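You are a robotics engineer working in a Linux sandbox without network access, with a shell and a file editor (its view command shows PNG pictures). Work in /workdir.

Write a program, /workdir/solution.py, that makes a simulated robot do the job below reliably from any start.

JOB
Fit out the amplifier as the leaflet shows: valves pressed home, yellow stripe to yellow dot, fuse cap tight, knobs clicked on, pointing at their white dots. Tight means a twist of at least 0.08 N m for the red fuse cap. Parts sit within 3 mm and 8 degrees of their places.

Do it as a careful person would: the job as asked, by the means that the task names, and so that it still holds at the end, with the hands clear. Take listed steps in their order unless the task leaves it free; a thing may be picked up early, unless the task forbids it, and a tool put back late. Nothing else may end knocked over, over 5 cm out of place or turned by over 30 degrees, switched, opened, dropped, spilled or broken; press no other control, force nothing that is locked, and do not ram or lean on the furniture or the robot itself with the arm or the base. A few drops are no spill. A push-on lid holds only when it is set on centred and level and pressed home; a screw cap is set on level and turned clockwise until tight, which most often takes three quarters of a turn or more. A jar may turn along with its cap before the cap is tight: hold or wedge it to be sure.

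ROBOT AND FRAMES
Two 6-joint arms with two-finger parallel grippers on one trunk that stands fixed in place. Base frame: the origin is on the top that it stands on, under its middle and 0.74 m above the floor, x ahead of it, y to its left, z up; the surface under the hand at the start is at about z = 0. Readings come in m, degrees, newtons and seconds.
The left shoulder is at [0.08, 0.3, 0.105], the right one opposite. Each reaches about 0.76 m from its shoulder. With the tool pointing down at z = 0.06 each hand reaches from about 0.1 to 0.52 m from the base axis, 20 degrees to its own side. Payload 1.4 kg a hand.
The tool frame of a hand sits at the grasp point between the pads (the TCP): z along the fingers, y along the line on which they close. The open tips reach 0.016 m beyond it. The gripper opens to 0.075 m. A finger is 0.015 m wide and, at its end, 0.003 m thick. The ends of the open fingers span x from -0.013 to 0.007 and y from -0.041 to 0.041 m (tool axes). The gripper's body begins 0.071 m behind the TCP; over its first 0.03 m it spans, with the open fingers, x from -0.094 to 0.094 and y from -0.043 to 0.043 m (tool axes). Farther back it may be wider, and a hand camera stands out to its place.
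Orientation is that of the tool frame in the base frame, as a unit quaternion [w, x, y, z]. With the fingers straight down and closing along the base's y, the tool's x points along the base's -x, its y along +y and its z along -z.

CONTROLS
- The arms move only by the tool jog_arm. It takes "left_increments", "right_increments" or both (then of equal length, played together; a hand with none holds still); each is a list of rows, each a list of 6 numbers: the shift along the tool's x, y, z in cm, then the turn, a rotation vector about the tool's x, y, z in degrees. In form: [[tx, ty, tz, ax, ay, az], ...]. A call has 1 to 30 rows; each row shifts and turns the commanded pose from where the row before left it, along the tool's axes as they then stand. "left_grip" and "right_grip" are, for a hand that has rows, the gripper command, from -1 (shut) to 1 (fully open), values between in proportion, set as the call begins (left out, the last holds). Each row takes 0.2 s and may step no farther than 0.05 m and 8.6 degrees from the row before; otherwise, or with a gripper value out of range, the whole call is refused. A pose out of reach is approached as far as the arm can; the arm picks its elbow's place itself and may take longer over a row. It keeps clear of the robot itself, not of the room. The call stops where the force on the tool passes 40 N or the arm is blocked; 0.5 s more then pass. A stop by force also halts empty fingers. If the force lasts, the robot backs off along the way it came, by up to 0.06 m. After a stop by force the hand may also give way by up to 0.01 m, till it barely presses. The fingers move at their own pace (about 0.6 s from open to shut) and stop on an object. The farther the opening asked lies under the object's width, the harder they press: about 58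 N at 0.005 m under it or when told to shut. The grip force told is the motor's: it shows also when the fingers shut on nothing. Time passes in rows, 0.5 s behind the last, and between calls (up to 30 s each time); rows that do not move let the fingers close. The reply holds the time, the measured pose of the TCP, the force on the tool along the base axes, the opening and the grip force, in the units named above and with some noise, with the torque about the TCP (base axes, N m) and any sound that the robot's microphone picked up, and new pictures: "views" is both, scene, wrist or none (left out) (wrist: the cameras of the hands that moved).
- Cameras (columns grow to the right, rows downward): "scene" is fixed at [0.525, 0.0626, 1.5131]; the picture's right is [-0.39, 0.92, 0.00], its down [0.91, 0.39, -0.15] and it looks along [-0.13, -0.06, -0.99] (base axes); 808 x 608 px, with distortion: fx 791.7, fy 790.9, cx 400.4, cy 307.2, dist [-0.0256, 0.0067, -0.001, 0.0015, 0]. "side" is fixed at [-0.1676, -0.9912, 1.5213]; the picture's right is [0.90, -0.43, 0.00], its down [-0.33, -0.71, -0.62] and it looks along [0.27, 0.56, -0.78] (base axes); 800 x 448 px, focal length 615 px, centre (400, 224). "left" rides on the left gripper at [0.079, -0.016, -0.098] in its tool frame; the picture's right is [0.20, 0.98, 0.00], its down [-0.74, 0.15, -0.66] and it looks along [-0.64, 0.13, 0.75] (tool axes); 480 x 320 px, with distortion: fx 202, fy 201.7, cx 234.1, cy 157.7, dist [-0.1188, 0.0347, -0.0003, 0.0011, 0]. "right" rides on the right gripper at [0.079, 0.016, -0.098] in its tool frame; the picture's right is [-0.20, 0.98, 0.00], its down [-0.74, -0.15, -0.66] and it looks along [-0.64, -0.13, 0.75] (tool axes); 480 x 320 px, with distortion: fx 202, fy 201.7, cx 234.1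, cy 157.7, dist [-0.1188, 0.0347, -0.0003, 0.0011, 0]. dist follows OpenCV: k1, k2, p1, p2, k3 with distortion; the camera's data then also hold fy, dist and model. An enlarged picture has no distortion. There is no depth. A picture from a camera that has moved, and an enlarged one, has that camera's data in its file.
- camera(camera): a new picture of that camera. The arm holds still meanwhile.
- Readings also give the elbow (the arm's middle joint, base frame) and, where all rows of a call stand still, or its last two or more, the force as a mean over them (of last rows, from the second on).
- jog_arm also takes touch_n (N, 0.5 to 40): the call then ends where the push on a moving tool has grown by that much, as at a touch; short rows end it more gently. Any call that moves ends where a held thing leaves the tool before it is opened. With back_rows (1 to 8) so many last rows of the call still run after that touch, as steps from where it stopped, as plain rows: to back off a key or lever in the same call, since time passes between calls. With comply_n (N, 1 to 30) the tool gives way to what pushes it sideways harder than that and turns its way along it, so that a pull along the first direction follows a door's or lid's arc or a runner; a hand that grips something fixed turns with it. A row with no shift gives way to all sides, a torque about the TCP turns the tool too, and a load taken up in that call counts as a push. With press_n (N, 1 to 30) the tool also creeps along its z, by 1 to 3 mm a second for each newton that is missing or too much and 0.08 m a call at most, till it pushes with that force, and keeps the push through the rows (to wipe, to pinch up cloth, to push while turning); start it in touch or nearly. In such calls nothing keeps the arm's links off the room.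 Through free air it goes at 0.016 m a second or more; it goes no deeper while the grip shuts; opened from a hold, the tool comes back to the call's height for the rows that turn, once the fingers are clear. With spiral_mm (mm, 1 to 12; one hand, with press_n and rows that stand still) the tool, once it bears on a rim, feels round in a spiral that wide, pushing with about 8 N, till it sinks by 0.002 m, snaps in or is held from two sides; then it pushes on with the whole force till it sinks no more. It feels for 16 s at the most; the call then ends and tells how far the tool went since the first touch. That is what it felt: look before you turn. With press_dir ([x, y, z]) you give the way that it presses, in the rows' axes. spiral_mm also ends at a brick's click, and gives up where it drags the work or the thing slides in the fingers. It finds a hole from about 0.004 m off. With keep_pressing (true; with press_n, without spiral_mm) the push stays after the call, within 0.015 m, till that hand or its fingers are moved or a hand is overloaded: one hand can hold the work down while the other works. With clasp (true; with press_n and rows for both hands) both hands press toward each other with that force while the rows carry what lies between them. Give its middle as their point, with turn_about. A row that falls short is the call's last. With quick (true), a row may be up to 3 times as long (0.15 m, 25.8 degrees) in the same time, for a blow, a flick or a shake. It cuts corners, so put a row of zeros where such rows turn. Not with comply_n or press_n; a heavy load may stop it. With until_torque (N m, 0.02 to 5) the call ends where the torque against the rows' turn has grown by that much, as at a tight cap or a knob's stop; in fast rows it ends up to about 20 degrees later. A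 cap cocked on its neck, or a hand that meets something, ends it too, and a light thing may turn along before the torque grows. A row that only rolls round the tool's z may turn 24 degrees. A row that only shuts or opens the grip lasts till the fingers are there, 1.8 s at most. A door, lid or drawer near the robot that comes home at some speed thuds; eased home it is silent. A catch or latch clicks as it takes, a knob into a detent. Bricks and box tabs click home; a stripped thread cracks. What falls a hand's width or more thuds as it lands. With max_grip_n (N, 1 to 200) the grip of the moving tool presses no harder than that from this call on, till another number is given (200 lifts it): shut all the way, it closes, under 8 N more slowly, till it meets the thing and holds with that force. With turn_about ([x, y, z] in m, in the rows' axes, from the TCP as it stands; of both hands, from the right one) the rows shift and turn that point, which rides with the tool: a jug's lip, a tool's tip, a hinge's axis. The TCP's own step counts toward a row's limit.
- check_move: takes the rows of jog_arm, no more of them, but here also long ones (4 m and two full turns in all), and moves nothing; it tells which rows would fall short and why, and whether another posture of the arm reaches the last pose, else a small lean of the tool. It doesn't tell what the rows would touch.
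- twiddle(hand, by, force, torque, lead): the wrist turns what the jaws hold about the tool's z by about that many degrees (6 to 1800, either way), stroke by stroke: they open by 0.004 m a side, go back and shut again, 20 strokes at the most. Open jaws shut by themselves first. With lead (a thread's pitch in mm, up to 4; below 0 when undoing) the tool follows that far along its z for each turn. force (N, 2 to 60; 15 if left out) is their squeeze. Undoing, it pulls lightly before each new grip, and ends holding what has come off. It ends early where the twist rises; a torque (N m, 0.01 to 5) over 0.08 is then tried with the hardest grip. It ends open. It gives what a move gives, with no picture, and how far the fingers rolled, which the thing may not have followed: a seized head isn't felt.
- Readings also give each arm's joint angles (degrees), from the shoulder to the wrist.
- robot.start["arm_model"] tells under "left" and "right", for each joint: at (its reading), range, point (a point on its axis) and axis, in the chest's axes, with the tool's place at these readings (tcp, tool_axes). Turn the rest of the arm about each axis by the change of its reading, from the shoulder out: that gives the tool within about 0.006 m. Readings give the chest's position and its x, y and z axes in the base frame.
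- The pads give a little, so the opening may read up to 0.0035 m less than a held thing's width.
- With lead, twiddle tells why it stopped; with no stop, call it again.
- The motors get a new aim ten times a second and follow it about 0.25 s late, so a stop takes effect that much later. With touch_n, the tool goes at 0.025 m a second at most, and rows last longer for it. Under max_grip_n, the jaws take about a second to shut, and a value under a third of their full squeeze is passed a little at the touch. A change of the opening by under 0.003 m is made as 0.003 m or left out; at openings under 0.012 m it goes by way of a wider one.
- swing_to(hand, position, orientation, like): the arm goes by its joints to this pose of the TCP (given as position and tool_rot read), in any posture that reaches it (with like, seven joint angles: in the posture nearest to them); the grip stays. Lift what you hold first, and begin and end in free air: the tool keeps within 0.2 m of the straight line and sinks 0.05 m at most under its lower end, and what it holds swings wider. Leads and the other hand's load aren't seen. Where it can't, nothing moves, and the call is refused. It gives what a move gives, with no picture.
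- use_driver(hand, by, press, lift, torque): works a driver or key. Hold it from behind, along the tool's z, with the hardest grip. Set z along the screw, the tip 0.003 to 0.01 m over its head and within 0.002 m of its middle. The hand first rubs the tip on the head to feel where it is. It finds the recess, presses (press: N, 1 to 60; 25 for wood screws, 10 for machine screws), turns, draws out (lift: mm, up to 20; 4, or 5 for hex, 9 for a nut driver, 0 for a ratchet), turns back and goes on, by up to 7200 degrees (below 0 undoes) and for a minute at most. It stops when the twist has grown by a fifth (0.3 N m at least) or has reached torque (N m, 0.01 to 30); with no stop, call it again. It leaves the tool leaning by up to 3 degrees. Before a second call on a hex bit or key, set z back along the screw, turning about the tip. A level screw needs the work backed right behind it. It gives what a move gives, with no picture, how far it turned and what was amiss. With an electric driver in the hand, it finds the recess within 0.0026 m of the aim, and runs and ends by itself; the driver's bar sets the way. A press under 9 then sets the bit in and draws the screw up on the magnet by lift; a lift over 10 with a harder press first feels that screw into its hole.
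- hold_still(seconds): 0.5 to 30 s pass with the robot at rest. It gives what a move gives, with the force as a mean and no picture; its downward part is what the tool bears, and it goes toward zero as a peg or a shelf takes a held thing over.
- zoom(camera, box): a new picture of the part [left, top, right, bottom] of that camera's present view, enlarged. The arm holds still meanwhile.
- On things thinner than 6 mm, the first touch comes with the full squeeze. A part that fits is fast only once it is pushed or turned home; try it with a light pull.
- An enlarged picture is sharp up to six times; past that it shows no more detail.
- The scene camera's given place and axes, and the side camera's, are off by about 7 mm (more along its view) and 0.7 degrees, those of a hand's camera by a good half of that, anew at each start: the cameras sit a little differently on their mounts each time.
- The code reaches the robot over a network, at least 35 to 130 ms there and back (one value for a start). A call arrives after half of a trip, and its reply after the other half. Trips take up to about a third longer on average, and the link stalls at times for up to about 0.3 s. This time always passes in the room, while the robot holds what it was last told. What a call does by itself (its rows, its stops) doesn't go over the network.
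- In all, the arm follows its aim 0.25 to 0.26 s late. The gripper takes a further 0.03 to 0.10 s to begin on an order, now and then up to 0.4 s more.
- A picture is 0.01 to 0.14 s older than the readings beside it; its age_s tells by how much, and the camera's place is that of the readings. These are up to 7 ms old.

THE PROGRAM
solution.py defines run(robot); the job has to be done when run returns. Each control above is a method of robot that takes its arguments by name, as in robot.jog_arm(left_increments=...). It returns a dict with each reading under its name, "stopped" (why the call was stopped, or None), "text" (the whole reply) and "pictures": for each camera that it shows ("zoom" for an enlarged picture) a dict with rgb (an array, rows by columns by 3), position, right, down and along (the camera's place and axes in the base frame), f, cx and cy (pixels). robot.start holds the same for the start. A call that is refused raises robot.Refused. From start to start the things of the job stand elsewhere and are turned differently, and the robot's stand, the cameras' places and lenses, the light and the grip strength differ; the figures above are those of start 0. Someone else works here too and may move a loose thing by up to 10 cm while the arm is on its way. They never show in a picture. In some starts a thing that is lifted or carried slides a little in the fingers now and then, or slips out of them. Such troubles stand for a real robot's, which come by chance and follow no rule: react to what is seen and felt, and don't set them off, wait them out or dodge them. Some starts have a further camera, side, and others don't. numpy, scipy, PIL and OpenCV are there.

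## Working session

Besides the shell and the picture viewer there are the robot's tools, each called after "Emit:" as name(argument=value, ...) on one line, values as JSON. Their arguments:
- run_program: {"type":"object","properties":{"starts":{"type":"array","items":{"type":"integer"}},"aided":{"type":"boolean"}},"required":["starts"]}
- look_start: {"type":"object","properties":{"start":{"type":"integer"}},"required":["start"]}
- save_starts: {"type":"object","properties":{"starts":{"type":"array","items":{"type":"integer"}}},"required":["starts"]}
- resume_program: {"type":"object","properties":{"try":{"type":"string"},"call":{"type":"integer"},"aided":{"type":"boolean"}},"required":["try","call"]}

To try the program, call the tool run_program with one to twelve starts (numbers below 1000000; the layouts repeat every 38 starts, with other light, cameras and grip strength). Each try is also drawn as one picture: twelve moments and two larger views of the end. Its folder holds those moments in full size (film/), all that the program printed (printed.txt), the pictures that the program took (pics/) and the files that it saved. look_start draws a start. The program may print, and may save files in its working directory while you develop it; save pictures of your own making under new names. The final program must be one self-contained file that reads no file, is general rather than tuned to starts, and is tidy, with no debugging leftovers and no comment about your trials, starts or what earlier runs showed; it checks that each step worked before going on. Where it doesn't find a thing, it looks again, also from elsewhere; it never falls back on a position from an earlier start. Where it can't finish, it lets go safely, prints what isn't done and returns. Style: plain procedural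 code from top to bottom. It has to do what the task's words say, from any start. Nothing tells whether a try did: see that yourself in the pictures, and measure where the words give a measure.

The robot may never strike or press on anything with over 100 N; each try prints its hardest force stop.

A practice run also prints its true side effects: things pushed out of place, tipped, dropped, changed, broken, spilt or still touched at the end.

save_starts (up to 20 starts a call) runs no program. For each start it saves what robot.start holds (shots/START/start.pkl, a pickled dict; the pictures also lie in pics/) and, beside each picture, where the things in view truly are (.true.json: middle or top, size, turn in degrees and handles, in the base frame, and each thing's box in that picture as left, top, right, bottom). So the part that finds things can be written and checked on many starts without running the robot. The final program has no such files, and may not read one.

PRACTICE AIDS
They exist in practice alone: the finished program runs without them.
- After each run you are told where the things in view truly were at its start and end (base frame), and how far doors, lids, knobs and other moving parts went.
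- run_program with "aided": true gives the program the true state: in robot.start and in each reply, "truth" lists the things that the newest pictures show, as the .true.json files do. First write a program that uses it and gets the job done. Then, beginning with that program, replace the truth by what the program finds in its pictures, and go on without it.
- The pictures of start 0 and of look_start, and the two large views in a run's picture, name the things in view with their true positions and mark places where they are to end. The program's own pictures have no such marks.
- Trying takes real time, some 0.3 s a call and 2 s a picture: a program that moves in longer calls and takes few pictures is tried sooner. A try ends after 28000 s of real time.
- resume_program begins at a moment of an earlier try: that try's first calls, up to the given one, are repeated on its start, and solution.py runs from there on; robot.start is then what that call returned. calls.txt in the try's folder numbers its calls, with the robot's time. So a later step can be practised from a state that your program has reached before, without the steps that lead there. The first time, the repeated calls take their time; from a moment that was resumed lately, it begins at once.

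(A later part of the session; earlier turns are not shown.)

```bash
cd /workdir; cat src/f_finding.py
```

```text
# ---------------------------------------------------------------- finding things

# Ranges of log brightness, log red over green and log green over blue, against the table's grey.
COLOURS = {
    "dull": ((-9, 0.1), (-0.25, 0.42), (-0.25, 0.42)),
    "red": ((-9, 9), (0.75, 9), (-0.3, 0.5)),
    "brown": ((-1.8, -0.2), (0.37, 0.85), (0.2, 0.85)),
    "wood": ((-1.3, 0.4), (0.12, 0.5), (0.2, 0.7)),
    "cream": ((-0.2, 9), (0.0, 0.2), (0.05, 0.24)),
    "plain": ((-9, 9), (-0.2, 0.16), (-0.2, 0.14)),
}
# Coloured stretches of each part in mm: from and to which height, radius, and by which radius the colour has ended.
PATCHES = {
    "tall": [("black", 2, 19.5, 15.7, 21), ("glassy", 26, 86, 14, 23)],
    "short": [("red", 2, 19.5, 15.7, 21), ("glassy", 26, 54, 13, 22)],
    "fat": [("brown", 2, 19.5, 15.7, 21), ("glassy", 26, 96, 15, 30)],
    "can": [("spot", 79, 79, 4.5, 12)],
    "knob": [("cream", 3, 16, 12, 18)],
    "cap": [("red", 3, 23, 12.5, 19)],
}
STOCK = {"large block": 1, "small block": 1, "tall": 4, "fat": 1, "short": 2, "can": 2, "fuse": 1, "cap": 1, "knob": 3}
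WORK_AREA = lattice(np.arange(0, 0.72, 0.003), np.arange(-0.78, 0.78, 0.003), [0])
LEANS = {"tall": (92, 25), "short": (97, 30), "fat": (98, 83, 25)}


def table_grey(view, logs):
    """The table's colour in a picture of log colours: the commonest among the near greys."""
    table = sample(view, WORK_AREA[::23], logs)
    table = table[np.isfinite(table[:, 0])]
    table = table if len(table) > 30 else logs[::6, ::6].reshape(-1, 3)
    table = table[np.ptp(table, axis=1) <= max(0.4, np.percentile(np.ptp(table, axis=1), 10))]
    grey = np.median(table[table.mean(1) >= np.percentile(table.mean(1), 30)], 0)
    for width in (0.1, 0.06, 0.04):
        off = table - grey
        grey += np.average(off, 0, np.exp(-(np.ptp(off, axis=1) / width) ** 2 - (off.mean(1) / 0.3) ** 2) + 1e-12)
    return grey


def colour_maps(view):
    """How much each pixel of a view has each colour, from 0 to 255."""
    logs = np.log(cv2.GaussianBlur(np.float32(view.rgb), (0, 0), 0.6) + 12)
    red, green, blue = cv2.split(logs - table_grey(view, logs))
    light = (red + green + blue) / 3
    maps = dict.fromkeys(COLOURS, 1.0)
    for colour, ranges in COLOURS.items():
        for tint, (low, high), soft in zip((light, red - green, green - blue), ranges, (0.3, 0.06, 0.05)):
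            maps[colour] *= np.clip(np.minimum(tint - low, high - tint) / soft + 0.5, 0, 1)
    width = max(3 * MM * view.f / view.pose[2, 3] * -view.pose[2, 2], 1.2)
    grain = cv2.GaussianBlur(np.abs(light - cv2.GaussianBlur(light, (0, 0), width)), (0, 0), width)
    raised = cv2.morphologyEx(light, cv2.MORPH_TOPHAT, np.ones((int(6 * width) * 2 + 1,) * 2))
    dull, plain = maps.pop("dull"), maps.pop("plain")
    maps.update(glassy=np.clip(grain / 0.1 - 0.2, 0, 1) * dull, black=np.clip(-light / 0.9 - 0.25, 0, 1) * dull,
                spot=np.clip((cv2.GaussianBlur(light, (0, 0), 3 * width) - light) / 0.15 - 0.3, 0, 1),
                table=plain * ((raised < 0.2) | (light < 0.1)))
    maps = {colour: np.uint8(255 * image) for colour, image in maps.items()}
    for base in ("black", "brown", "red"):  # closed over the stripe and over highlights
        maps[base] = cv2.morphologyEx(maps[base], cv2.MORPH_CLOSE, np.ones((int(width) * 2 + 3,) * 2))
    return maps


def coloured(view, colour, points):
    """How much a view has a colour at these points, from 0 to 1; NaN outside the picture."""
    view.colours = view.colours or colour_maps(view)
    return sample(view, points, view.colours[colour]) / 255


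def share(view, colour, points):
    """The share of each set of points (..., m, 3) that falls on a colour."""
    return np.nan_to_num(coloured(view, colour, points)).mean(-1)


def rings(radius, heights, count=12):
    angles, z = lattice(np.arange(count) * 2 * np.pi / count, heights).T
    return np.c_[radius * np.cos(angles), radius * np.sin(angles), z] * MM


def probes(kind, pose):
    """For each colour of a thing, points in its frame that show it and points round about that do not."""
    if kind in HOLES:
        half, along = SOLIDS[kind][0][1], (-0.8, -0.4, 0, 0.4, 0.8)
        edge = np.vstack([lattice(along, (-1, 1), [0]), lattice((-1, 1), along, [0])])
        return [("wood", edge * (half - 5 * MM) + BLOCK_TOP * UP, edge * (half + 8 * MM) + BLOCK_TOP * UP)]
    found = []
    for colour, bottom, top, radius, beyond in PATCHES[kind]:
        level = rings(1, [0]) / MM @ pose[:3, :3]
        outside = (level * beyond + np.outer((top + bottom) / 2 + (top - bottom) * 0.3 * level[:, 2], UP)) * MM
        inside = rings(0.7 * radius, np.linspace(bottom + 1, top - 1, 3 + int((top - bottom) / 20)), 6)
        found.append((colour, inside, outside[np.abs(level[:, 2]) < 0.8]))
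    return found


def contrast(view, kind, poses):
    """How well the colours of a thing stand out at each of some poses that lean alike, up to 1."""
    scores = [share(view, colour, carry(poses, inside)) * (1 - 0.8 * share(view, colour, carry(poses, outside)))
              for colour, inside, outside in probes(kind, poses[0])]
    return np.prod(scores, 0) ** (1 / len(scores))


def resting(kind, tilt):
    """The pose of a thing that rests at a tilt on the plane z = 0, its middle over the origin."""
    if not tilt:
        return np.eye(4)
    pose = turn(1, tilt) @ shift(-HEIGHT[kind] / 2 * UP)
    profile = np.array([(radius, 0, z) for z0, r0, z1, r1, _ in SIDES[kind] for z, radius in ((z0, r0), (z1, r1))]
                       + [(radius, 0, z) for z, radius, _ in RIMS[kind]]) * MM
    return lifted(pose, -carry(pose, profile)[:, 2].min())


def ground(points):
    """Height of the table, a block or the chassis under each point."""
    heights = np.zeros(len(points))
    for item in S.things:
        if item.kind == "chassis" or item.kind in HOLES:
            over = (np.abs(carry(inverse(item.pose), points)[:, :2]) < SOLIDS[item.kind][0][1][:2]).all(1)
            heights[over] = PLATE if item is S.chassis else BLOCK_TOP
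    return heights


def guesses(view, kind, tilt, places):
    """Poses at a tilt at which a picture's colours suggest a thing, the best first."""
    rest, block, things = resting(kind, tilt), kind in HOLES, solid_things() + fixed_things()
    colour, inside, _ = probes(kind, rest)[0]
    key = carry(rest, inside.mean(0))
    steep = 0 < tilt < 60 * DEG
    spots = places + np.outer(0 if block or steep else ground(places), UP)
    probe = key[2] * UP + rings(22 if block else 3, [0], 5)
    spots = spots[in_batches(lambda some: share(view, colour, some[:, None] + probe), spots, 10000) > 0.4]
    spots = spots[in_sight(view, spots + key[2] * UP, things)]
    inner, outer = (spots[:, None] + key[2] * UP + rings(radius, [0]) for radius in ((22, 110) if block else (3, 30)))
    merit = share(view, colour, inner) * (1 - share(view, colour, outer)) ** 0.5
    spots = spots[np.argsort(-merit)[:min((merit > 0.3).sum(), 3000)]]
    angles = np.arange(0, 180, 4) if block else np.arange(0, 360, 9) if tilt else np.zeros(1)
    turned = turn(2, angles * DEG) @ shift(-key * [1, 1, 0]) @ rest
    poses = (np.float32(shift(spots)) @ np.float32(turned[:, None])).reshape(-1, 4, 4)
    scores = in_batches(lambda some: contrast(view, kind, some), poses) if len(poses) else np.zeros(0)
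    poses, kept = poses[np.argsort(-scores)[:min((scores > 0.25).sum(), 20000)]], []
    depth = overlap(kind, poses, things)
    poses = poses[(depth < 8 * MM) & ((depth > -9 * MM) | (not steep))]  # a steep valve leans on something
    while len(poses) and len(kept) < (4 if block else 4 + STOCK[kind] * (10 if tilt > 1 else 3)):
        kept.append(from_vector(to_vector(poses[0])))
        ends = carry(inverse(poses[0]) @ poses, np.outer([0, HEIGHT[kind]], UP))
        poses = poses[length((ends - ends[0]) * [1, 1, 0.7]).max(1) > (0.02 if block else 0.014)]
    return kept


def solid_things(*spared):
    spared = [getattr(item, "stands_for", item) for item in spared]
    return [item for item in S.things if item.kind != "clutter" and not any(item is other for other in spared)]


def refit(item, views, spread, height=0.0):
    """Fit a resting thing to pictures; returns how well its edges and its colour agree with them.

    It keeps its height and lean unless a doubt of the `height` is given.
    """
    axis, tipped = item.pose[:3, 2], lean(item.pose) > 10 * DEG
    frame = shift(middle(item)) @ turn(2, np.arctan2(axis[1], axis[0]))
    swivel = spread / 0.1 if item.kind in HOLES else 2 * spread / HEIGHT[item.kind] * tipped
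    tipping = 1.5 * DEG if item.home and item.kind in VALVES else 0.75 * swivel * tipped * (height > 0)
    doubt = np.maximum([spread * (1 + tipped), spread, height, tipping * (lean(item.pose) < 1), tipping, swivel], 1e-6)
    item.pose, edges = fit_outline(item, views, frame, doubt, solid_things(item))
    return edges * np.clip(0.6 + 0.7 * colour_match(item, views), 0, 1)


def settle(item, views, spread, height=0.0):
    """Refit a thing from several starts round about and keep the best."""
    offsets = np.vstack([np.zeros(3), rings(3 * spread / MM, [0], 6)])
    trials = [stand_in(item, pose=shift(offset) @ item.pose) for offset in offsets]
    scores = [refit(trial, views, spread, height) for trial in trials]
    item.pose = trials[np.argmax(scores)].pose
    return refit(item, views, 1.5 * MM, height)


def slack(item):
    """The doubt of a loose thing's height: none if it stands, some if it lies and may lean on something."""
    return 1.2 * MM * (lean(item.pose) > 10 * DEG)


def colour_match(item, views):
    """The share of a thing's visible face that has its main colour."""
    if item.kind == "fuse":
        return 1.0
    colour, points, _ = probes(item.kind, item.pose)[0]
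    inward = points
    if item.kind not in HOLES:
        _, bottom, top, radius, _ = PATCHES[item.kind][0]
        points, inward = (rings(radius + extra, np.linspace(bottom, top, 5), 24) for extra in (0.5, -0.8))
    points, inward = carry(item.pose, points), carry(item.pose, inward)
    values = np.concatenate([coloured(view, colour, inward)
                             [facing(view, points, item) & in_sight(view, points, solid_things(item))] for view in views])
    return np.nansum(values) / (np.isfinite(values).sum() + 2)


def overlap(kind, poses, things):
    """How deep a thing at one or more poses reaches into any of these things."""
    heights = np.linspace(0.2, 0.8, 5) * HEIGHT[kind]
    radii = np.minimum(0.8 * SOLIDS[kind][0][2], 0.8 * np.minimum(heights, heights[::-1]))
    return -gap(carry(poses, np.outer(heights, UP)), radii, things, -1.0, 0.01)


def closer(views, item):
    """A view that shows a thing well: one of these, or a new enlarged one, which is added."""
    points, spot = around(corners(item), 8 * MM), np.round(middle(item), 1)
    for view in views[1:]:
        if length(view.spot - spot) < MM or (np.abs(project(view, points) / view.size - 0.5) < 0.5).all():
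            return view
    if in_sight(views[0], points).any():
        views.append(look(views[0].camera, around(spot, 0.17 if views[0].camera == "scene" else 0.12)))
        views[-1].spot = spot
    return views[-1]


def candidates(view, kind, tilts):
    """Things of a kind that may be in a view."""
    blocks = [item for item in S.things if item.kind in HOLES]
    if kind == "fuse":
        return [thing(kind, item.pose @ shift(FUSE_HOLE - 14 * MM * UP)) for item in blocks if item.kind == "small block"]
    places = WORK_AREA[::2 if kind in HOLES else 1]
    poses = [pose for tilt in tilts for pose in guesses(view, kind, tilt * DEG, places)]
    if kind == "small block":
        hole = HOLES[kind] + rings(9, [0])
        poses = [min(pose, pose @ turn(2, np.pi), key=lambda p: share(view, "wood", carry(p, hole))) for pose in poses]
    if kind == "tall":  # dark all over, so that its ends are easily mistaken
        poses += [pose @ shift(0.078 * UP) @ turn(0, np.pi) for pose in poses if lean(pose) > 60 * DEG]
    return [thing(kind, pose) for pose in poses]


def holes():
    return [item.pose @ shift(hole) for item in S.things if item.kind in HOLES for hole in HOLES[item.kind]]


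def best_valve(pose, views, spread):
    """The kind of valve that best explains the pictures at a pose, and its score."""
    trials = [thing(kind, pose) for kind in VALVES]
    scores = [refit(trial, views, spread) + 0.08 * (missing(trial.kind) > 0) for trial in trials]
    return trials[np.argmax(scores)], max(scores)


def find_in_holes(views):
    """Add the valves that cover holes of the blocks."""
    found = []
    for hole in holes():
        rim, view = carry(hole, rings(13, [0.5], 24)), closer(views, thing("short", hole))
        if share(view, "wood", rim) < 0.6:
            found.append(best_valve(hole, [view], 1.5 * MM))
    for item, score in sorted(found, key=lambda entry: -entry[1]):
        rim = carry(item.pose, rings(13, [0.5], 24))
        if score > 0.25 and overlap(item.kind, item.pose, solid_things()) < 3 * MM and in_sight(views[0], rim, solid_things()).mean() > 0.3:
            item.score = score  # dev
            S.things.append(item)


def missing(kind):
    return max(STOCK[kind] - sum(item.kind == kind for item in S.things), 0)


def find(views, kinds, needed, steep=False):
    """Add what these views show of the things that are missing, if asked also valves that lean steeply."""
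    found = []
    for kind in filter(missing, kinds):
        for item in candidates(views[0], kind, [tilt for tilt in LEANS.get(kind, [0]) if steep or not 0 < tilt < 60]):
            view = closer(views, item)
            score = refit(item, [view], 3 * MM, slack(item))
            known = any(other.kind == kind and length(middle(other) - middle(item)) < 4 * MM and best > score
                        for best, other in found)
            known |= any(other.kind == kind and length(middle(other) - middle(item)) < 0.015 for other in S.ghosts)
            if score > 0.4 and not known:
                found.append((settle(item, [view], 3 * MM, slack(item)), item))
    for score, item in sorted(found, key=lambda entry: -entry[0]):
        score -= 0.15 * (item.kind == "can")  # any dark spot looks a little like one
        if score > needed and missing(item.kind) and (item.kind == "fuse" or overlap(item.kind, item.pose, solid_things()) < 3 * MM):
            item.score = score  # dev
            S.things.append(item)


def map_clutter(view):
    """Map what stands on the table besides the job's own things."""
    origin = shift([0, -0.8, 0])
    shape = np.rint(2 * SOLIDS["clutter"][0][1][:2] / CELL).astype(int)
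    cells = carry(origin, lattice(np.arange(shape[0]), np.arange(shape[1]), [0]) * CELL)
    taken = np.all([coloured(view, "table", cells + z * UP) < 0.5 for z in (0.006, 0.018)], 0)
    known = solid_things() + fixed_things()
    for z in (0.002, 0.018):
        taken[taken] = in_batches(lambda some: (gap(toward_eye(view, some), 0.0, known, -1.0, 0.01) > 4 * MM)
                                  & in_sight(view, some), cells[taken] + z * UP)
    taken = ndimage.binary_closing(ndimage.binary_opening(taken.reshape(shape), np.ones((3, 3))), np.ones((19, 19)))
    distance = (ndimage.distance_transform_edt(~taken) - ndimage.distance_transform_edt(taken)) * CELL
    S.things = solid_things() + [thing("clutter", origin, map=distance)]


def stripe_profile(item, view, spins):
    """How yellow a valve's base is at each spin, and how squarely that side faces the camera."""
    points = carry(item.pose @ turn(2, spins), lattice([16.4], [0], np.linspace(2, 19, 8)) * MM)
    square = ((item.pose @ turn(2, spins))[:, :3, 0] * unit(view.pose[:3, 3] - points.mean(1))).sum(1)
    seen = in_sight(view, points.reshape(-1, 3), solid_things(item)).reshape(len(spins), -1) & (square > -0.05)[:, None]
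    red, green, blue = np.moveaxis(np.nan_to_num(sample(view, points)) + 10, -1, 0)
    beside = np.percentile(green[seen] if seen.any() else green, 25)
    signs = np.log(green / beside) / 0.5, (red / blue - 1.1) / 0.2, ((green - blue) / np.maximum(red - blue, 1) - 0.55) / 0.15
    return (np.clip(signs, 0, 1).prod(0) * seen).sum(1) / np.maximum(seen.sum(1), 4), square


def pointer_profile(item, view, spins):
    """How plainly a dark line runs over a knob's top at each spin, and how squarely the top faces the camera."""
    line = lattice(np.arange(-3, 3.1, 0.25), np.linspace(2.5, 10, 8), [18.2])[:, [1, 0, 2]] * MM
    points = carry(item.pose @ turn(2, spins), line)
    seen = in_sight(view, points.reshape(-1, 3), solid_things(item)).reshape(len(spins), -1, 8)[:, 8:-8]
    light = np.log(np.nan_to_num(sample(view, points)).mean(-1) + 15).reshape(len(spins), -1, 8)
    ridge = np.minimum(light[:, :-16], light[:, 16:]) - ndimage.uniform_filter1d(light, 7, axis=1)[:, 8:-8]
    square = item.pose[:3, 2] @ unit(view.pose[:3, 3] - middle(item)) - 0.25
    return (ridge * seen).mean(2).max(1), np.full(len(spins), square)


def measure_spin(item, view):
    """Turn a valve or knob about its axis so that its mark lies toward +x; False if the mark does not show."""
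    spins = np.arange(0, 360, 1.5) * DEG
    profile, square = (pointer_profile if item.kind == "knob" else stripe_profile)(item, view, spins)
    profile = ndimage.gaussian_filter1d(profile, 1.5, mode="wrap")
    offsets = wrap(spins - spins[profile.argmax()])
    crest = np.maximum(profile - 0.5 * profile.max(), 1e-9) * (np.abs(offsets) < 25 * DEG)
    plain = np.average(square, weights=crest) > 0.28
    item.profile = round(profile.max(), 2), round(np.average(square, weights=crest), 2), round(wrap(spins[profile.argmax()] + np.average(offsets, weights=crest)) / DEG)  # dev
    shows = profile.max() > (0.5 if item.kind == "knob" else 0.78)
    if shows and (plain or item.mark == "unseen"):
        item.pose = item.pose @ turn(2, spins[profile.argmax()] + np.average(offsets, weights=crest))
        item.mark = "exact" if plain else "rough"
    return shows
```

```bash
cd /workdir; cat src/h_survey.py; cat src/b_world.py
```

```text
# ---------------------------------------------------------------- taking stock

PARTS = [kind for kind in STOCK if kind not in HOLES]
BELIEF = dict.fromkeys(PARTS, 0.36) | {"can": 0.45, "tall": 0.38}  # the least score of a part that is truly there


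def close_look(hand, item):
    return look(hand, around(corners(item), 8 * MM))


def forget(item):
    S.things, S.last_seen = [other for other in S.things if other is not item], item.pose[:3, 3]


def refute(item):
    """Forget a thing that was never there, and do not find it there again."""
    S.things = [other for other in S.things if other is not item]
    S.ghosts.append(item)


def lookouts(target, distances, flattest):
    """A hand, the nearer if it can, and safe joint readings from which its camera sees a point."""
    for count, farther, enough in ((6000, 0.0, 20), (30000, 0.08, 20), (30000, 0.16, 1)):
        for hand in nearer_first(target):
            balls, things = load_balls(hand), S.things + arm_things(OTHER[hand], parked(OTHER[hand]))
            choices = viewpoints(hand, target, (distances[0], distances[1] + farther), flattest, count, 20 * DEG)
            choices = choices[lowest(hand, choices, balls) > HEADROOM][:300]
            choices = choices[clearance(hand, choices, balls, things) > 0.03]
            if len(choices) >= enough:
                park(OTHER[hand])
                return hand, choices
    return None, None


def inspect(item, height=0.0):
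    """Look at a part from side after side till its kind, pose and mark are known; forget it if it is not there.

    Returns how well the pictures agree with it.  A doubt of its `height` may be given.
    """
    hand, choices = lookouts(middle(item), (0.2, 0.32), (65 if item.kind in VALVES else 45) * DEG)
    item.checked = True
    if not hand:
        return 0.0
    band = carry(item.pose, rings(SOLIDS[item.kind][0][2] / MM + 2, [11 if item.kind in VALVES else 17], 24))
    rays = unit(hand_camera(hand, choices)[:, None, :3, 3] - band)
    steps = band[:, None] + rays[:, :, None] * np.geomspace(3 * MM, 0.12, 12)[:, None]
    shown = np.maximum((rays * unit(band - band.mean(0))).sum(-1), 0) ** 0.5
    shown *= gap(steps, 0.0, solid_things(item), 0.0, 0.0) > -MM
    seen, views, tipped = np.zeros(len(band)), [], lean(item.pose) > 10 * DEG
    while len(views) < 4:
        weights = np.r_[1 + 20 * (item.mark == "rough"), np.ones(len(band) - 1)]  # the stripe should be at the first
        best = (np.maximum(shown - seen, 0) @ weights - 0.7 * length(choices - S.arm[hand].aim)).argmax()
        seen = np.maximum(seen, shown[best])
        travel(hand, choices[best])
        views.append(look(hand, around(corners(item), 0.02)))
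        kinds = VALVES if item.kind in VALVES and not tipped and not item.home else [item.kind]
        trials = [stand_in(item, kind=kind) for kind in kinds]
        scores = [refit(trial, views, 2 * MM, height + slack(item) * (len(views) > 1)) for trial in trials]
        item.kind, item.pose = kinds[np.argmax(scores)], trials[np.argmax(scores)].pose
        score = max(scores) if max(scores) > 0.6 else settle(item, views, 2.5 * MM, height + slack(item))
        before = item.pose
        found = item.kind in MARKED and any([measure_spin(item, view) for view in views])
        steps = -round(heading(inverse(before) @ item.pose) / (15 * DEG))
        shown, seen = np.roll(shown, steps, 1), np.roll(seen, steps)
        to_see = shown[:, 0].max() > 0.6 > seen[0] if item.mark == "rough" else (shown - seen).max() > 0.5
        enough = len(views) > max(tipped, score < 0.5, 2 * (BELIEF[item.kind] - 0.05 < score < 0.48))
        if enough and (item.kind not in MARKED or item.mark == "exact" or not to_see or score < BELIEF[item.kind]):
            break
    if not found and (item.mark == "unseen" or seen[0] > 0.6):
        hidden = ndimage.gaussian_filter1d(seen, 3, mode="wrap").argmin()
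        item.pose, item.mark = item.pose @ turn(2, hidden * 15 * DEG), "unseen"
    log('inspect', item.kind, len(views), [round(v, 2) for v in scores], round(score, 2), item.mark, getattr(item, 'profile', 0), versus(item, views[-1]))  # dev
    keep_views('insp', views if score < 0.45 or 0.2 < lean(item.pose) < 1.2 else [], item)  # dev
    if score < BELIEF[item.kind] and not item.home:
        refute(item)
    return score


def scan(views):
    """Add the missing things that these views show."""
    first = not hasattr(S, 'scanned'); S.scanned = True  # dev
    find(views, HOLES, 0.4)
    find(views, PARTS, 0.5)
    if any(map(missing, VALVES)):
        find_in_holes(views)
    find(views, PARTS, 0.38, steep=True)
    keep_views('scan', views if first or views[0].camera != 'scene' else [])  # dev
    log('scan', views[0].camera, ' '.join('%s%d' % (item.kind[:2], 100 * getattr(item, 'score', 0)) for item in S.things if item.kind in PARTS and not item.checked), 'missing', [kind for kind in STOCK if missing(kind)])  # dev


def inspect_new():
    for item in sorted((item for item in S.things if item.kind in PARTS and not item.checked), key=lambda item: -item.pose[1, 3]):
        inspect(item)


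def overview(swing=125):
    """Take stock with the scene camera, the arms out of the way, and look closely at what is new; returns the view."""
    for hand in SIDE:
        park(hand, swing)
    views = [look("scene")]
    for hand in filter(lambda hand: S.arm[hand].held, SIDE):
        S.arm[hand].held.pose = held_pose(hand)
    for item in solid_things(*(arm.held for arm in S.arm.values())):
        if item.kind in STOCK and not item.home and in_sight(views[0], corners(item), solid_things(item)).mean() > 0.5:
            trial = stand_in(item)
            score = refit(trial, [closer(views, item)], 1.5 * MM)
            if score < 0.3 or length(middle(trial) - middle(item)) > 6 * MM:
                log('gone', item.kind, round(score, 2), length(middle(trial) - middle(item)) * 1000, versus(item))  # dev
                forget(item)
    scan(views)
    if swing == 125:
        map_clutter(views[0])
    inspect_new()
    return views[0]


def survey(kinds=tuple(STOCK)):
    """Take stock; while things of these kinds are missing, look again from elsewhere."""
    view = overview()
    if any(map(missing, kinds)):
        overview(50)
    spots = lattice(np.arange(0.08, 0.66, 0.18), np.arange(-0.6, 0.65, 0.2), [0.02])
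    hidden = np.array([1 - in_sight(view, spot + rings(60, [0]), solid_things() + fixed_things()).mean() for spot in spots])
    for spot in [S.last_seen * [1, 1, 0.5], *spots[np.argsort(length(spots - S.last_seen) - 0.4 * hidden)]]:
        hand, choices = lookouts(spot, (0.3, 0.4), 45 * DEG) if any(map(missing, kinds)) else (None, None)
        if hand:
            travel(hand, choices[length(choices - S.arm[hand].aim).argmin()])
            scan([look(hand)])
            inspect_new()
    S.ghosts = S.ghosts if not any(map(missing, kinds)) else []
    map_clutter(view)


# ---------------------------------------------------------------- shapes

# The chassis frame has x along the long side and y toward the transformers.
PLATE, SOCKET_TOP, HOLDER_TOP, SHAFT_TOP = 52 * MM, 66 * MM, 74 * MM, 68 * MM
SOCKETS = np.array([[x, y, SOCKET_TOP / MM] for x, y in
                    ((-124, 6), (-66, 6), (-8, 6), (50, 6), (118, 6), (-124, -58), (-60, -58))]) * MM
HOLDER = np.array([-4 * MM, -58 * MM, HOLDER_TOP])
SHAFTS = np.array([[x, -58, SHAFT_TOP / MM] for x in (44, 85, 126)]) * MM
YELLOW_DOTS = SOCKETS - [0, 13.5 * MM, 0]
WHITE_DOTS = np.array([[x, -39 * MM, PLATE] for x in SHAFTS[:, 0]])
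LEAD, THREAD = 1.5 * MM, 4.5 * MM  # how far the fuse cap goes down in one turn, and in all
KEY_PLAY = 13 * DEG  # how far a valve can turn either way in its socket
BLOCK_TOP = 18 * MM
HOLES = {"large block": lattice((-33, 33), (-70, 0, 70), [18]) * MM, "small block": np.array([[-27, 0, 18]]) * MM}
FUSE_HOLE = np.array([33, 0, 18]) * MM
CELL, CLUTTER_TOP = 2 * MM, 26 * MM


def box(x, y, z, rounding=0.0):
    """A solid from its spans in mm; `rounding` rounds its upright edges."""
    spans = np.array([x, y, z]) * MM
    return spans.mean(1), (spans[:, 1] - spans[:, 0]) / 2, rounding * MM


def rod(radius, bottom, top, x=0.0, y=0.0):
    return box((x - radius, x + radius), (y - radius, y + radius), (bottom, top), radius)


SOLIDS = {
    "tall": [rod(16, 0, 22), rod(14.5, 22, 91), rod(10, -13, 0)],
    "short": [rod(16, 0, 22), rod(14, 22, 58), rod(10, -13, 0)],
    "fat": [rod(16, 0, 102), rod(19.5, 32, 80), rod(22, 44, 70), rod(10, -13, 0)],
    "can": [rod(19.5, 0, 79)],
    "fuse": [rod(3, 0, 32)],
    "cap": [rod(13, 0, 26)],
    "knob": [rod(12, 0, 18)],
    "large block": [box((-60, 60), (-100, 100), (0, 18))],
    "small block": [box((-56, 56), (-28, 28), (0, 18))],
    "chassis": ([box((-164, 164), (-112, 112), (0, PLATE / MM + 2)), rod(8, 0, HOLDER_TOP / MM, *HOLDER[:2] / MM)]
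                + [box(x, (50, 105), (0, 104), 5) for x in ((-144, -72), (-56, 16), (54, 143))]
                + [rod(17, 0, z, x, y) for x, y, z in SOCKETS / MM]
                + [rod(3, 0, z, x, y) for x, y, z in SHAFTS / MM]),
    "leaflet": [box((-220, 220), (-10, 305), (-120, 8))],
    "clutter": [box((0, 760), (0, 1600), (0, CLUTTER_TOP / MM))],
    "mast": [rod(58, 0, 80), rod(42, 0, 900)],
    "pedestal": [rod(36, -105, 35), box((-37, 37), (-100, 100), (-105, -101))],
    "base": [box((-36, 36), (-100, 100), (-105, -38), 30)],  # the robot keeps its hand clear of this
    "upper arm": [box((-32, 32), (-42, 42), (-32, 300), 15)],
    "forearm": [box((-35, 40), (-40, 40), (-35, 90), 10), box((0, 215), (-34, 34), (25, 92), 10)],
    "hand": [box((-150, 110), (-70, 70), (-280, 20), 30)],
}
CORNERS = {kind: np.concatenate([centre + half * lattice((-1, 1), (-1, 1), (-1, 1)) for centre, half, _ in solids])
           for kind, solids in SOLIDS.items()}


def thing(kind, pose, **more):
    """A thing on the table: `checked` from close by, `home` once it is fitted.

    Its stripe or pointer lies toward +x; that `mark` is unseen (so guessed), rough or exact.
    """
    return SimpleNamespace(kind=kind, pose=pose, checked=False, mark="unseen", home=False, drags=0, **more)


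def stand_in(item, **changes):
    """A copy of a thing to try changes on."""
    return SimpleNamespace(**{"stands_for": item, **vars(item), **changes})


def solid_distance(solids, points):
    """Signed distance of points from a set of solids."""
    nearest = np.inf
    for centre, half, rounding in solids:
        x, y, z = (np.abs(points[..., k] - centre[k]) - half[k] for k in range(3))
        x, y = x + rounding, y + rounding
        flat = np.hypot(np.maximum(x, 0), np.maximum(y, 0)) + np.minimum(np.maximum(x, y), 0) - rounding
        solid = np.hypot(np.maximum(flat, 0), np.maximum(z, 0)) + np.minimum(np.maximum(flat, z), 0)
        nearest = np.minimum(nearest, solid)
    return nearest


def clutter_distance(item, points):
    """Distance of points from the things that are no part of the job, as mapped on the table."""
    cells = np.clip(np.rint(points[:, :2] / CELL).astype(int), 0, np.array(item.map.shape) - 1)
    flat, z = item.map[cells[:, 0], cells[:, 1]], points[:, 2] - CLUTTER_TOP
    return np.hypot(np.maximum(flat, 0), np.maximum(z, 0)) + np.minimum(np.maximum(flat, z), 0)


def corners(item):
    return carry(item.pose, CORNERS[item.kind])


def gap(points, radii, things, table=0.0, enough=0.05):
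    """Least gap between each set of balls (n, m, 3) and the things or the table, if not enough."""
    flat, size = points.reshape(-1, 3), np.broadcast_to(radii, points.shape[:-1]).ravel()
    low, high = np.ascontiguousarray(flat.T) - size - enough, np.ascontiguousarray(flat.T) + size + enough
    least, most, nearest = low.min(1, initial=9), high.max(1, initial=-9), flat[:, 2] - table
    for item in things:
        hull = corners(item)
        start, end = hull.min(0), hull.max(0)
        if (start < most).all() and (end > least).all():
            near = np.flatnonzero((low[2] < end[2]) & (low[0] < end[0]) & (high[0] > start[0])
                                  & (low[1] < end[1]) & (high[1] > start[1]))
            local = carry(inverse(item.pose), flat[near])
            found = clutter_distance(item, local) if item.kind == "clutter" else solid_distance(SOLIDS[item.kind], local)
            nearest[near] = np.minimum(nearest[near], found)
    return (nearest - size).reshape(points.shape[:-1]).min(-1, initial=enough)


def finger_back(z):
    """The x of a finger's slanting edge at this z, both in mm in the tool frame."""
    return np.interp(z, (-52, -36, -10, 16), (-93, -55, -30, -6))


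def finger_balls(opening):
    """Rows of x, y, z and radius that outline the fingers in the tool frame."""
    rows = []
    for z in (16.5, 11, 5, -2, -10, -18, -26, -35, -44, -53):
        radius = np.interp(z, (-43, -25, -10, 16), (10, 6, 3, 1.5))
        front, back = 6.5 - radius, finger_back(z) + radius
        for x in np.linspace(front, back, int((front - back) / (4 + 1.2 * radius)) + 2):
            rows += [(x, side * (opening / MM / 2 + radius), z, radius) for side in (-1, 1)]
    return np.array(rows) * MM


def body_balls(hand):
    """Balls that outline the rest of the gripper and its camera."""
    rows = [(x, y, -72, 14) for x in (-82, -57, -32, -6) for y in (-32, -11, 11, 32)]
    rows += [(-44, 0, z, 32) for z in (-105, -135, -165)] + [(-80, 0, -96, 18)]
    rows += [(x, -SIDE[hand] * x / 5, -117 + x / 10, 8) for x in (0, 15, 30, 45, 60)]
    return np.array(rows + [(87, -18 * SIDE[hand], -108, 21)]) * MM


def part_balls(kind):
    """Balls that outline a round part in its own frame."""
    rows = []
    for centre, half, radius in SOLIDS[kind]:
        rim = min(radius, 5 * MM)
        for z in np.linspace(rim - half[2], half[2] - rim, int(half[2] / (8 * MM)) + 2) + centre[2]:
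            rows += [(*(radius - rim) * np.array([np.cos(a), np.sin(a)]), z, rim) for a in np.arange(8) * np.pi / 4]
    return np.array(rows)


ARM_BALLS = {1: [(0, 0, 150, 42), (0, 0, 205, 45), (0, 0, 264, 55)],
             2: [(0, 0, 50, 52), (50, 0, 60, 42), (95, 0, 60, 38), (140, 0, 60, 38), (185, 0, 60, 40), (245, 0, 60, 48)],
             3: [(37, 0, 0, 38), (74, 0, 0, 36), (74, 0, 42, 36), (74, 0, 80, 38)]}


def arm_things(hand, joints):
    frames = true_frames(hand, joints)
    return [thing("upper arm", frames[1]), thing("forearm", frames[2]), thing("hand", frames[6])]


def fixed_things():
    """The robot's mast and the pedestals of its arms."""
    origin = np.mean([arm.errors[2, :3] for arm in S.arm.values()], 0) * [1, 1, 0]
    return [thing("mast", shift(origin))] + [thing("pedestal", shift(origin + shoulder(hand))) for hand in SIDE]


def own_gap(hand, joints, balls):
    """Room between what rides on the tool and the rest of its arm, both as they are and as the robot reckons them."""
    balls, true, read = np.vstack([balls, body_balls(hand)]), true_frames(hand, joints), link_frames(hand, joints)
    upper, fore, read_upper, base = (
        (solid_distance(SOLIDS[kind], carry(inverse(frame) @ tools, balls[:, :3])) - balls[:, 3]).min(-1)
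        for kind, frame, tools in (("upper arm", true[1], true[6]), ("forearm", true[2], true[6]),
                                   ("upper arm", read[1], read[6]), ("base", shift(shoulder(hand)), read[6])))
    ahead = (inverse(read[0]) @ read[4])[..., 0, 3] - 0.06  # near the first joint's axis the posture may flip
    room = np.min([upper - 2 * MM, read_upper - 12 * MM, base - 12 * MM, ahead / 2], 0)
    return np.where(fore > 8 * MM, room, -1.0)


def clearance(hand, joints, balls, things, enough=0.05):
    """Least gap between an arm and the things or the robot itself, at each row of joint readings.

    `balls` is what rides on the tool besides the gripper's body: fingers and load.
    """
    if len(joints) > 500:
        return in_batches(lambda some: clearance(hand, some, balls, things, enough), joints, 500)
    frames = true_frames(hand, joints)
    groups = [(6, np.vstack([balls, body_balls(hand)]))] + [(k, np.array(rows) * MM) for k, rows in ARM_BALLS.items()]
    points = np.concatenate([carry(frames[k], rows[:, :3]) for k, rows in groups], -2)
    radii = np.concatenate([rows[:, 3] for _, rows in groups])
    return np.minimum(own_gap(hand, joints, balls), gap(points, radii, things + fixed_things(), 0.0, enough))
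```

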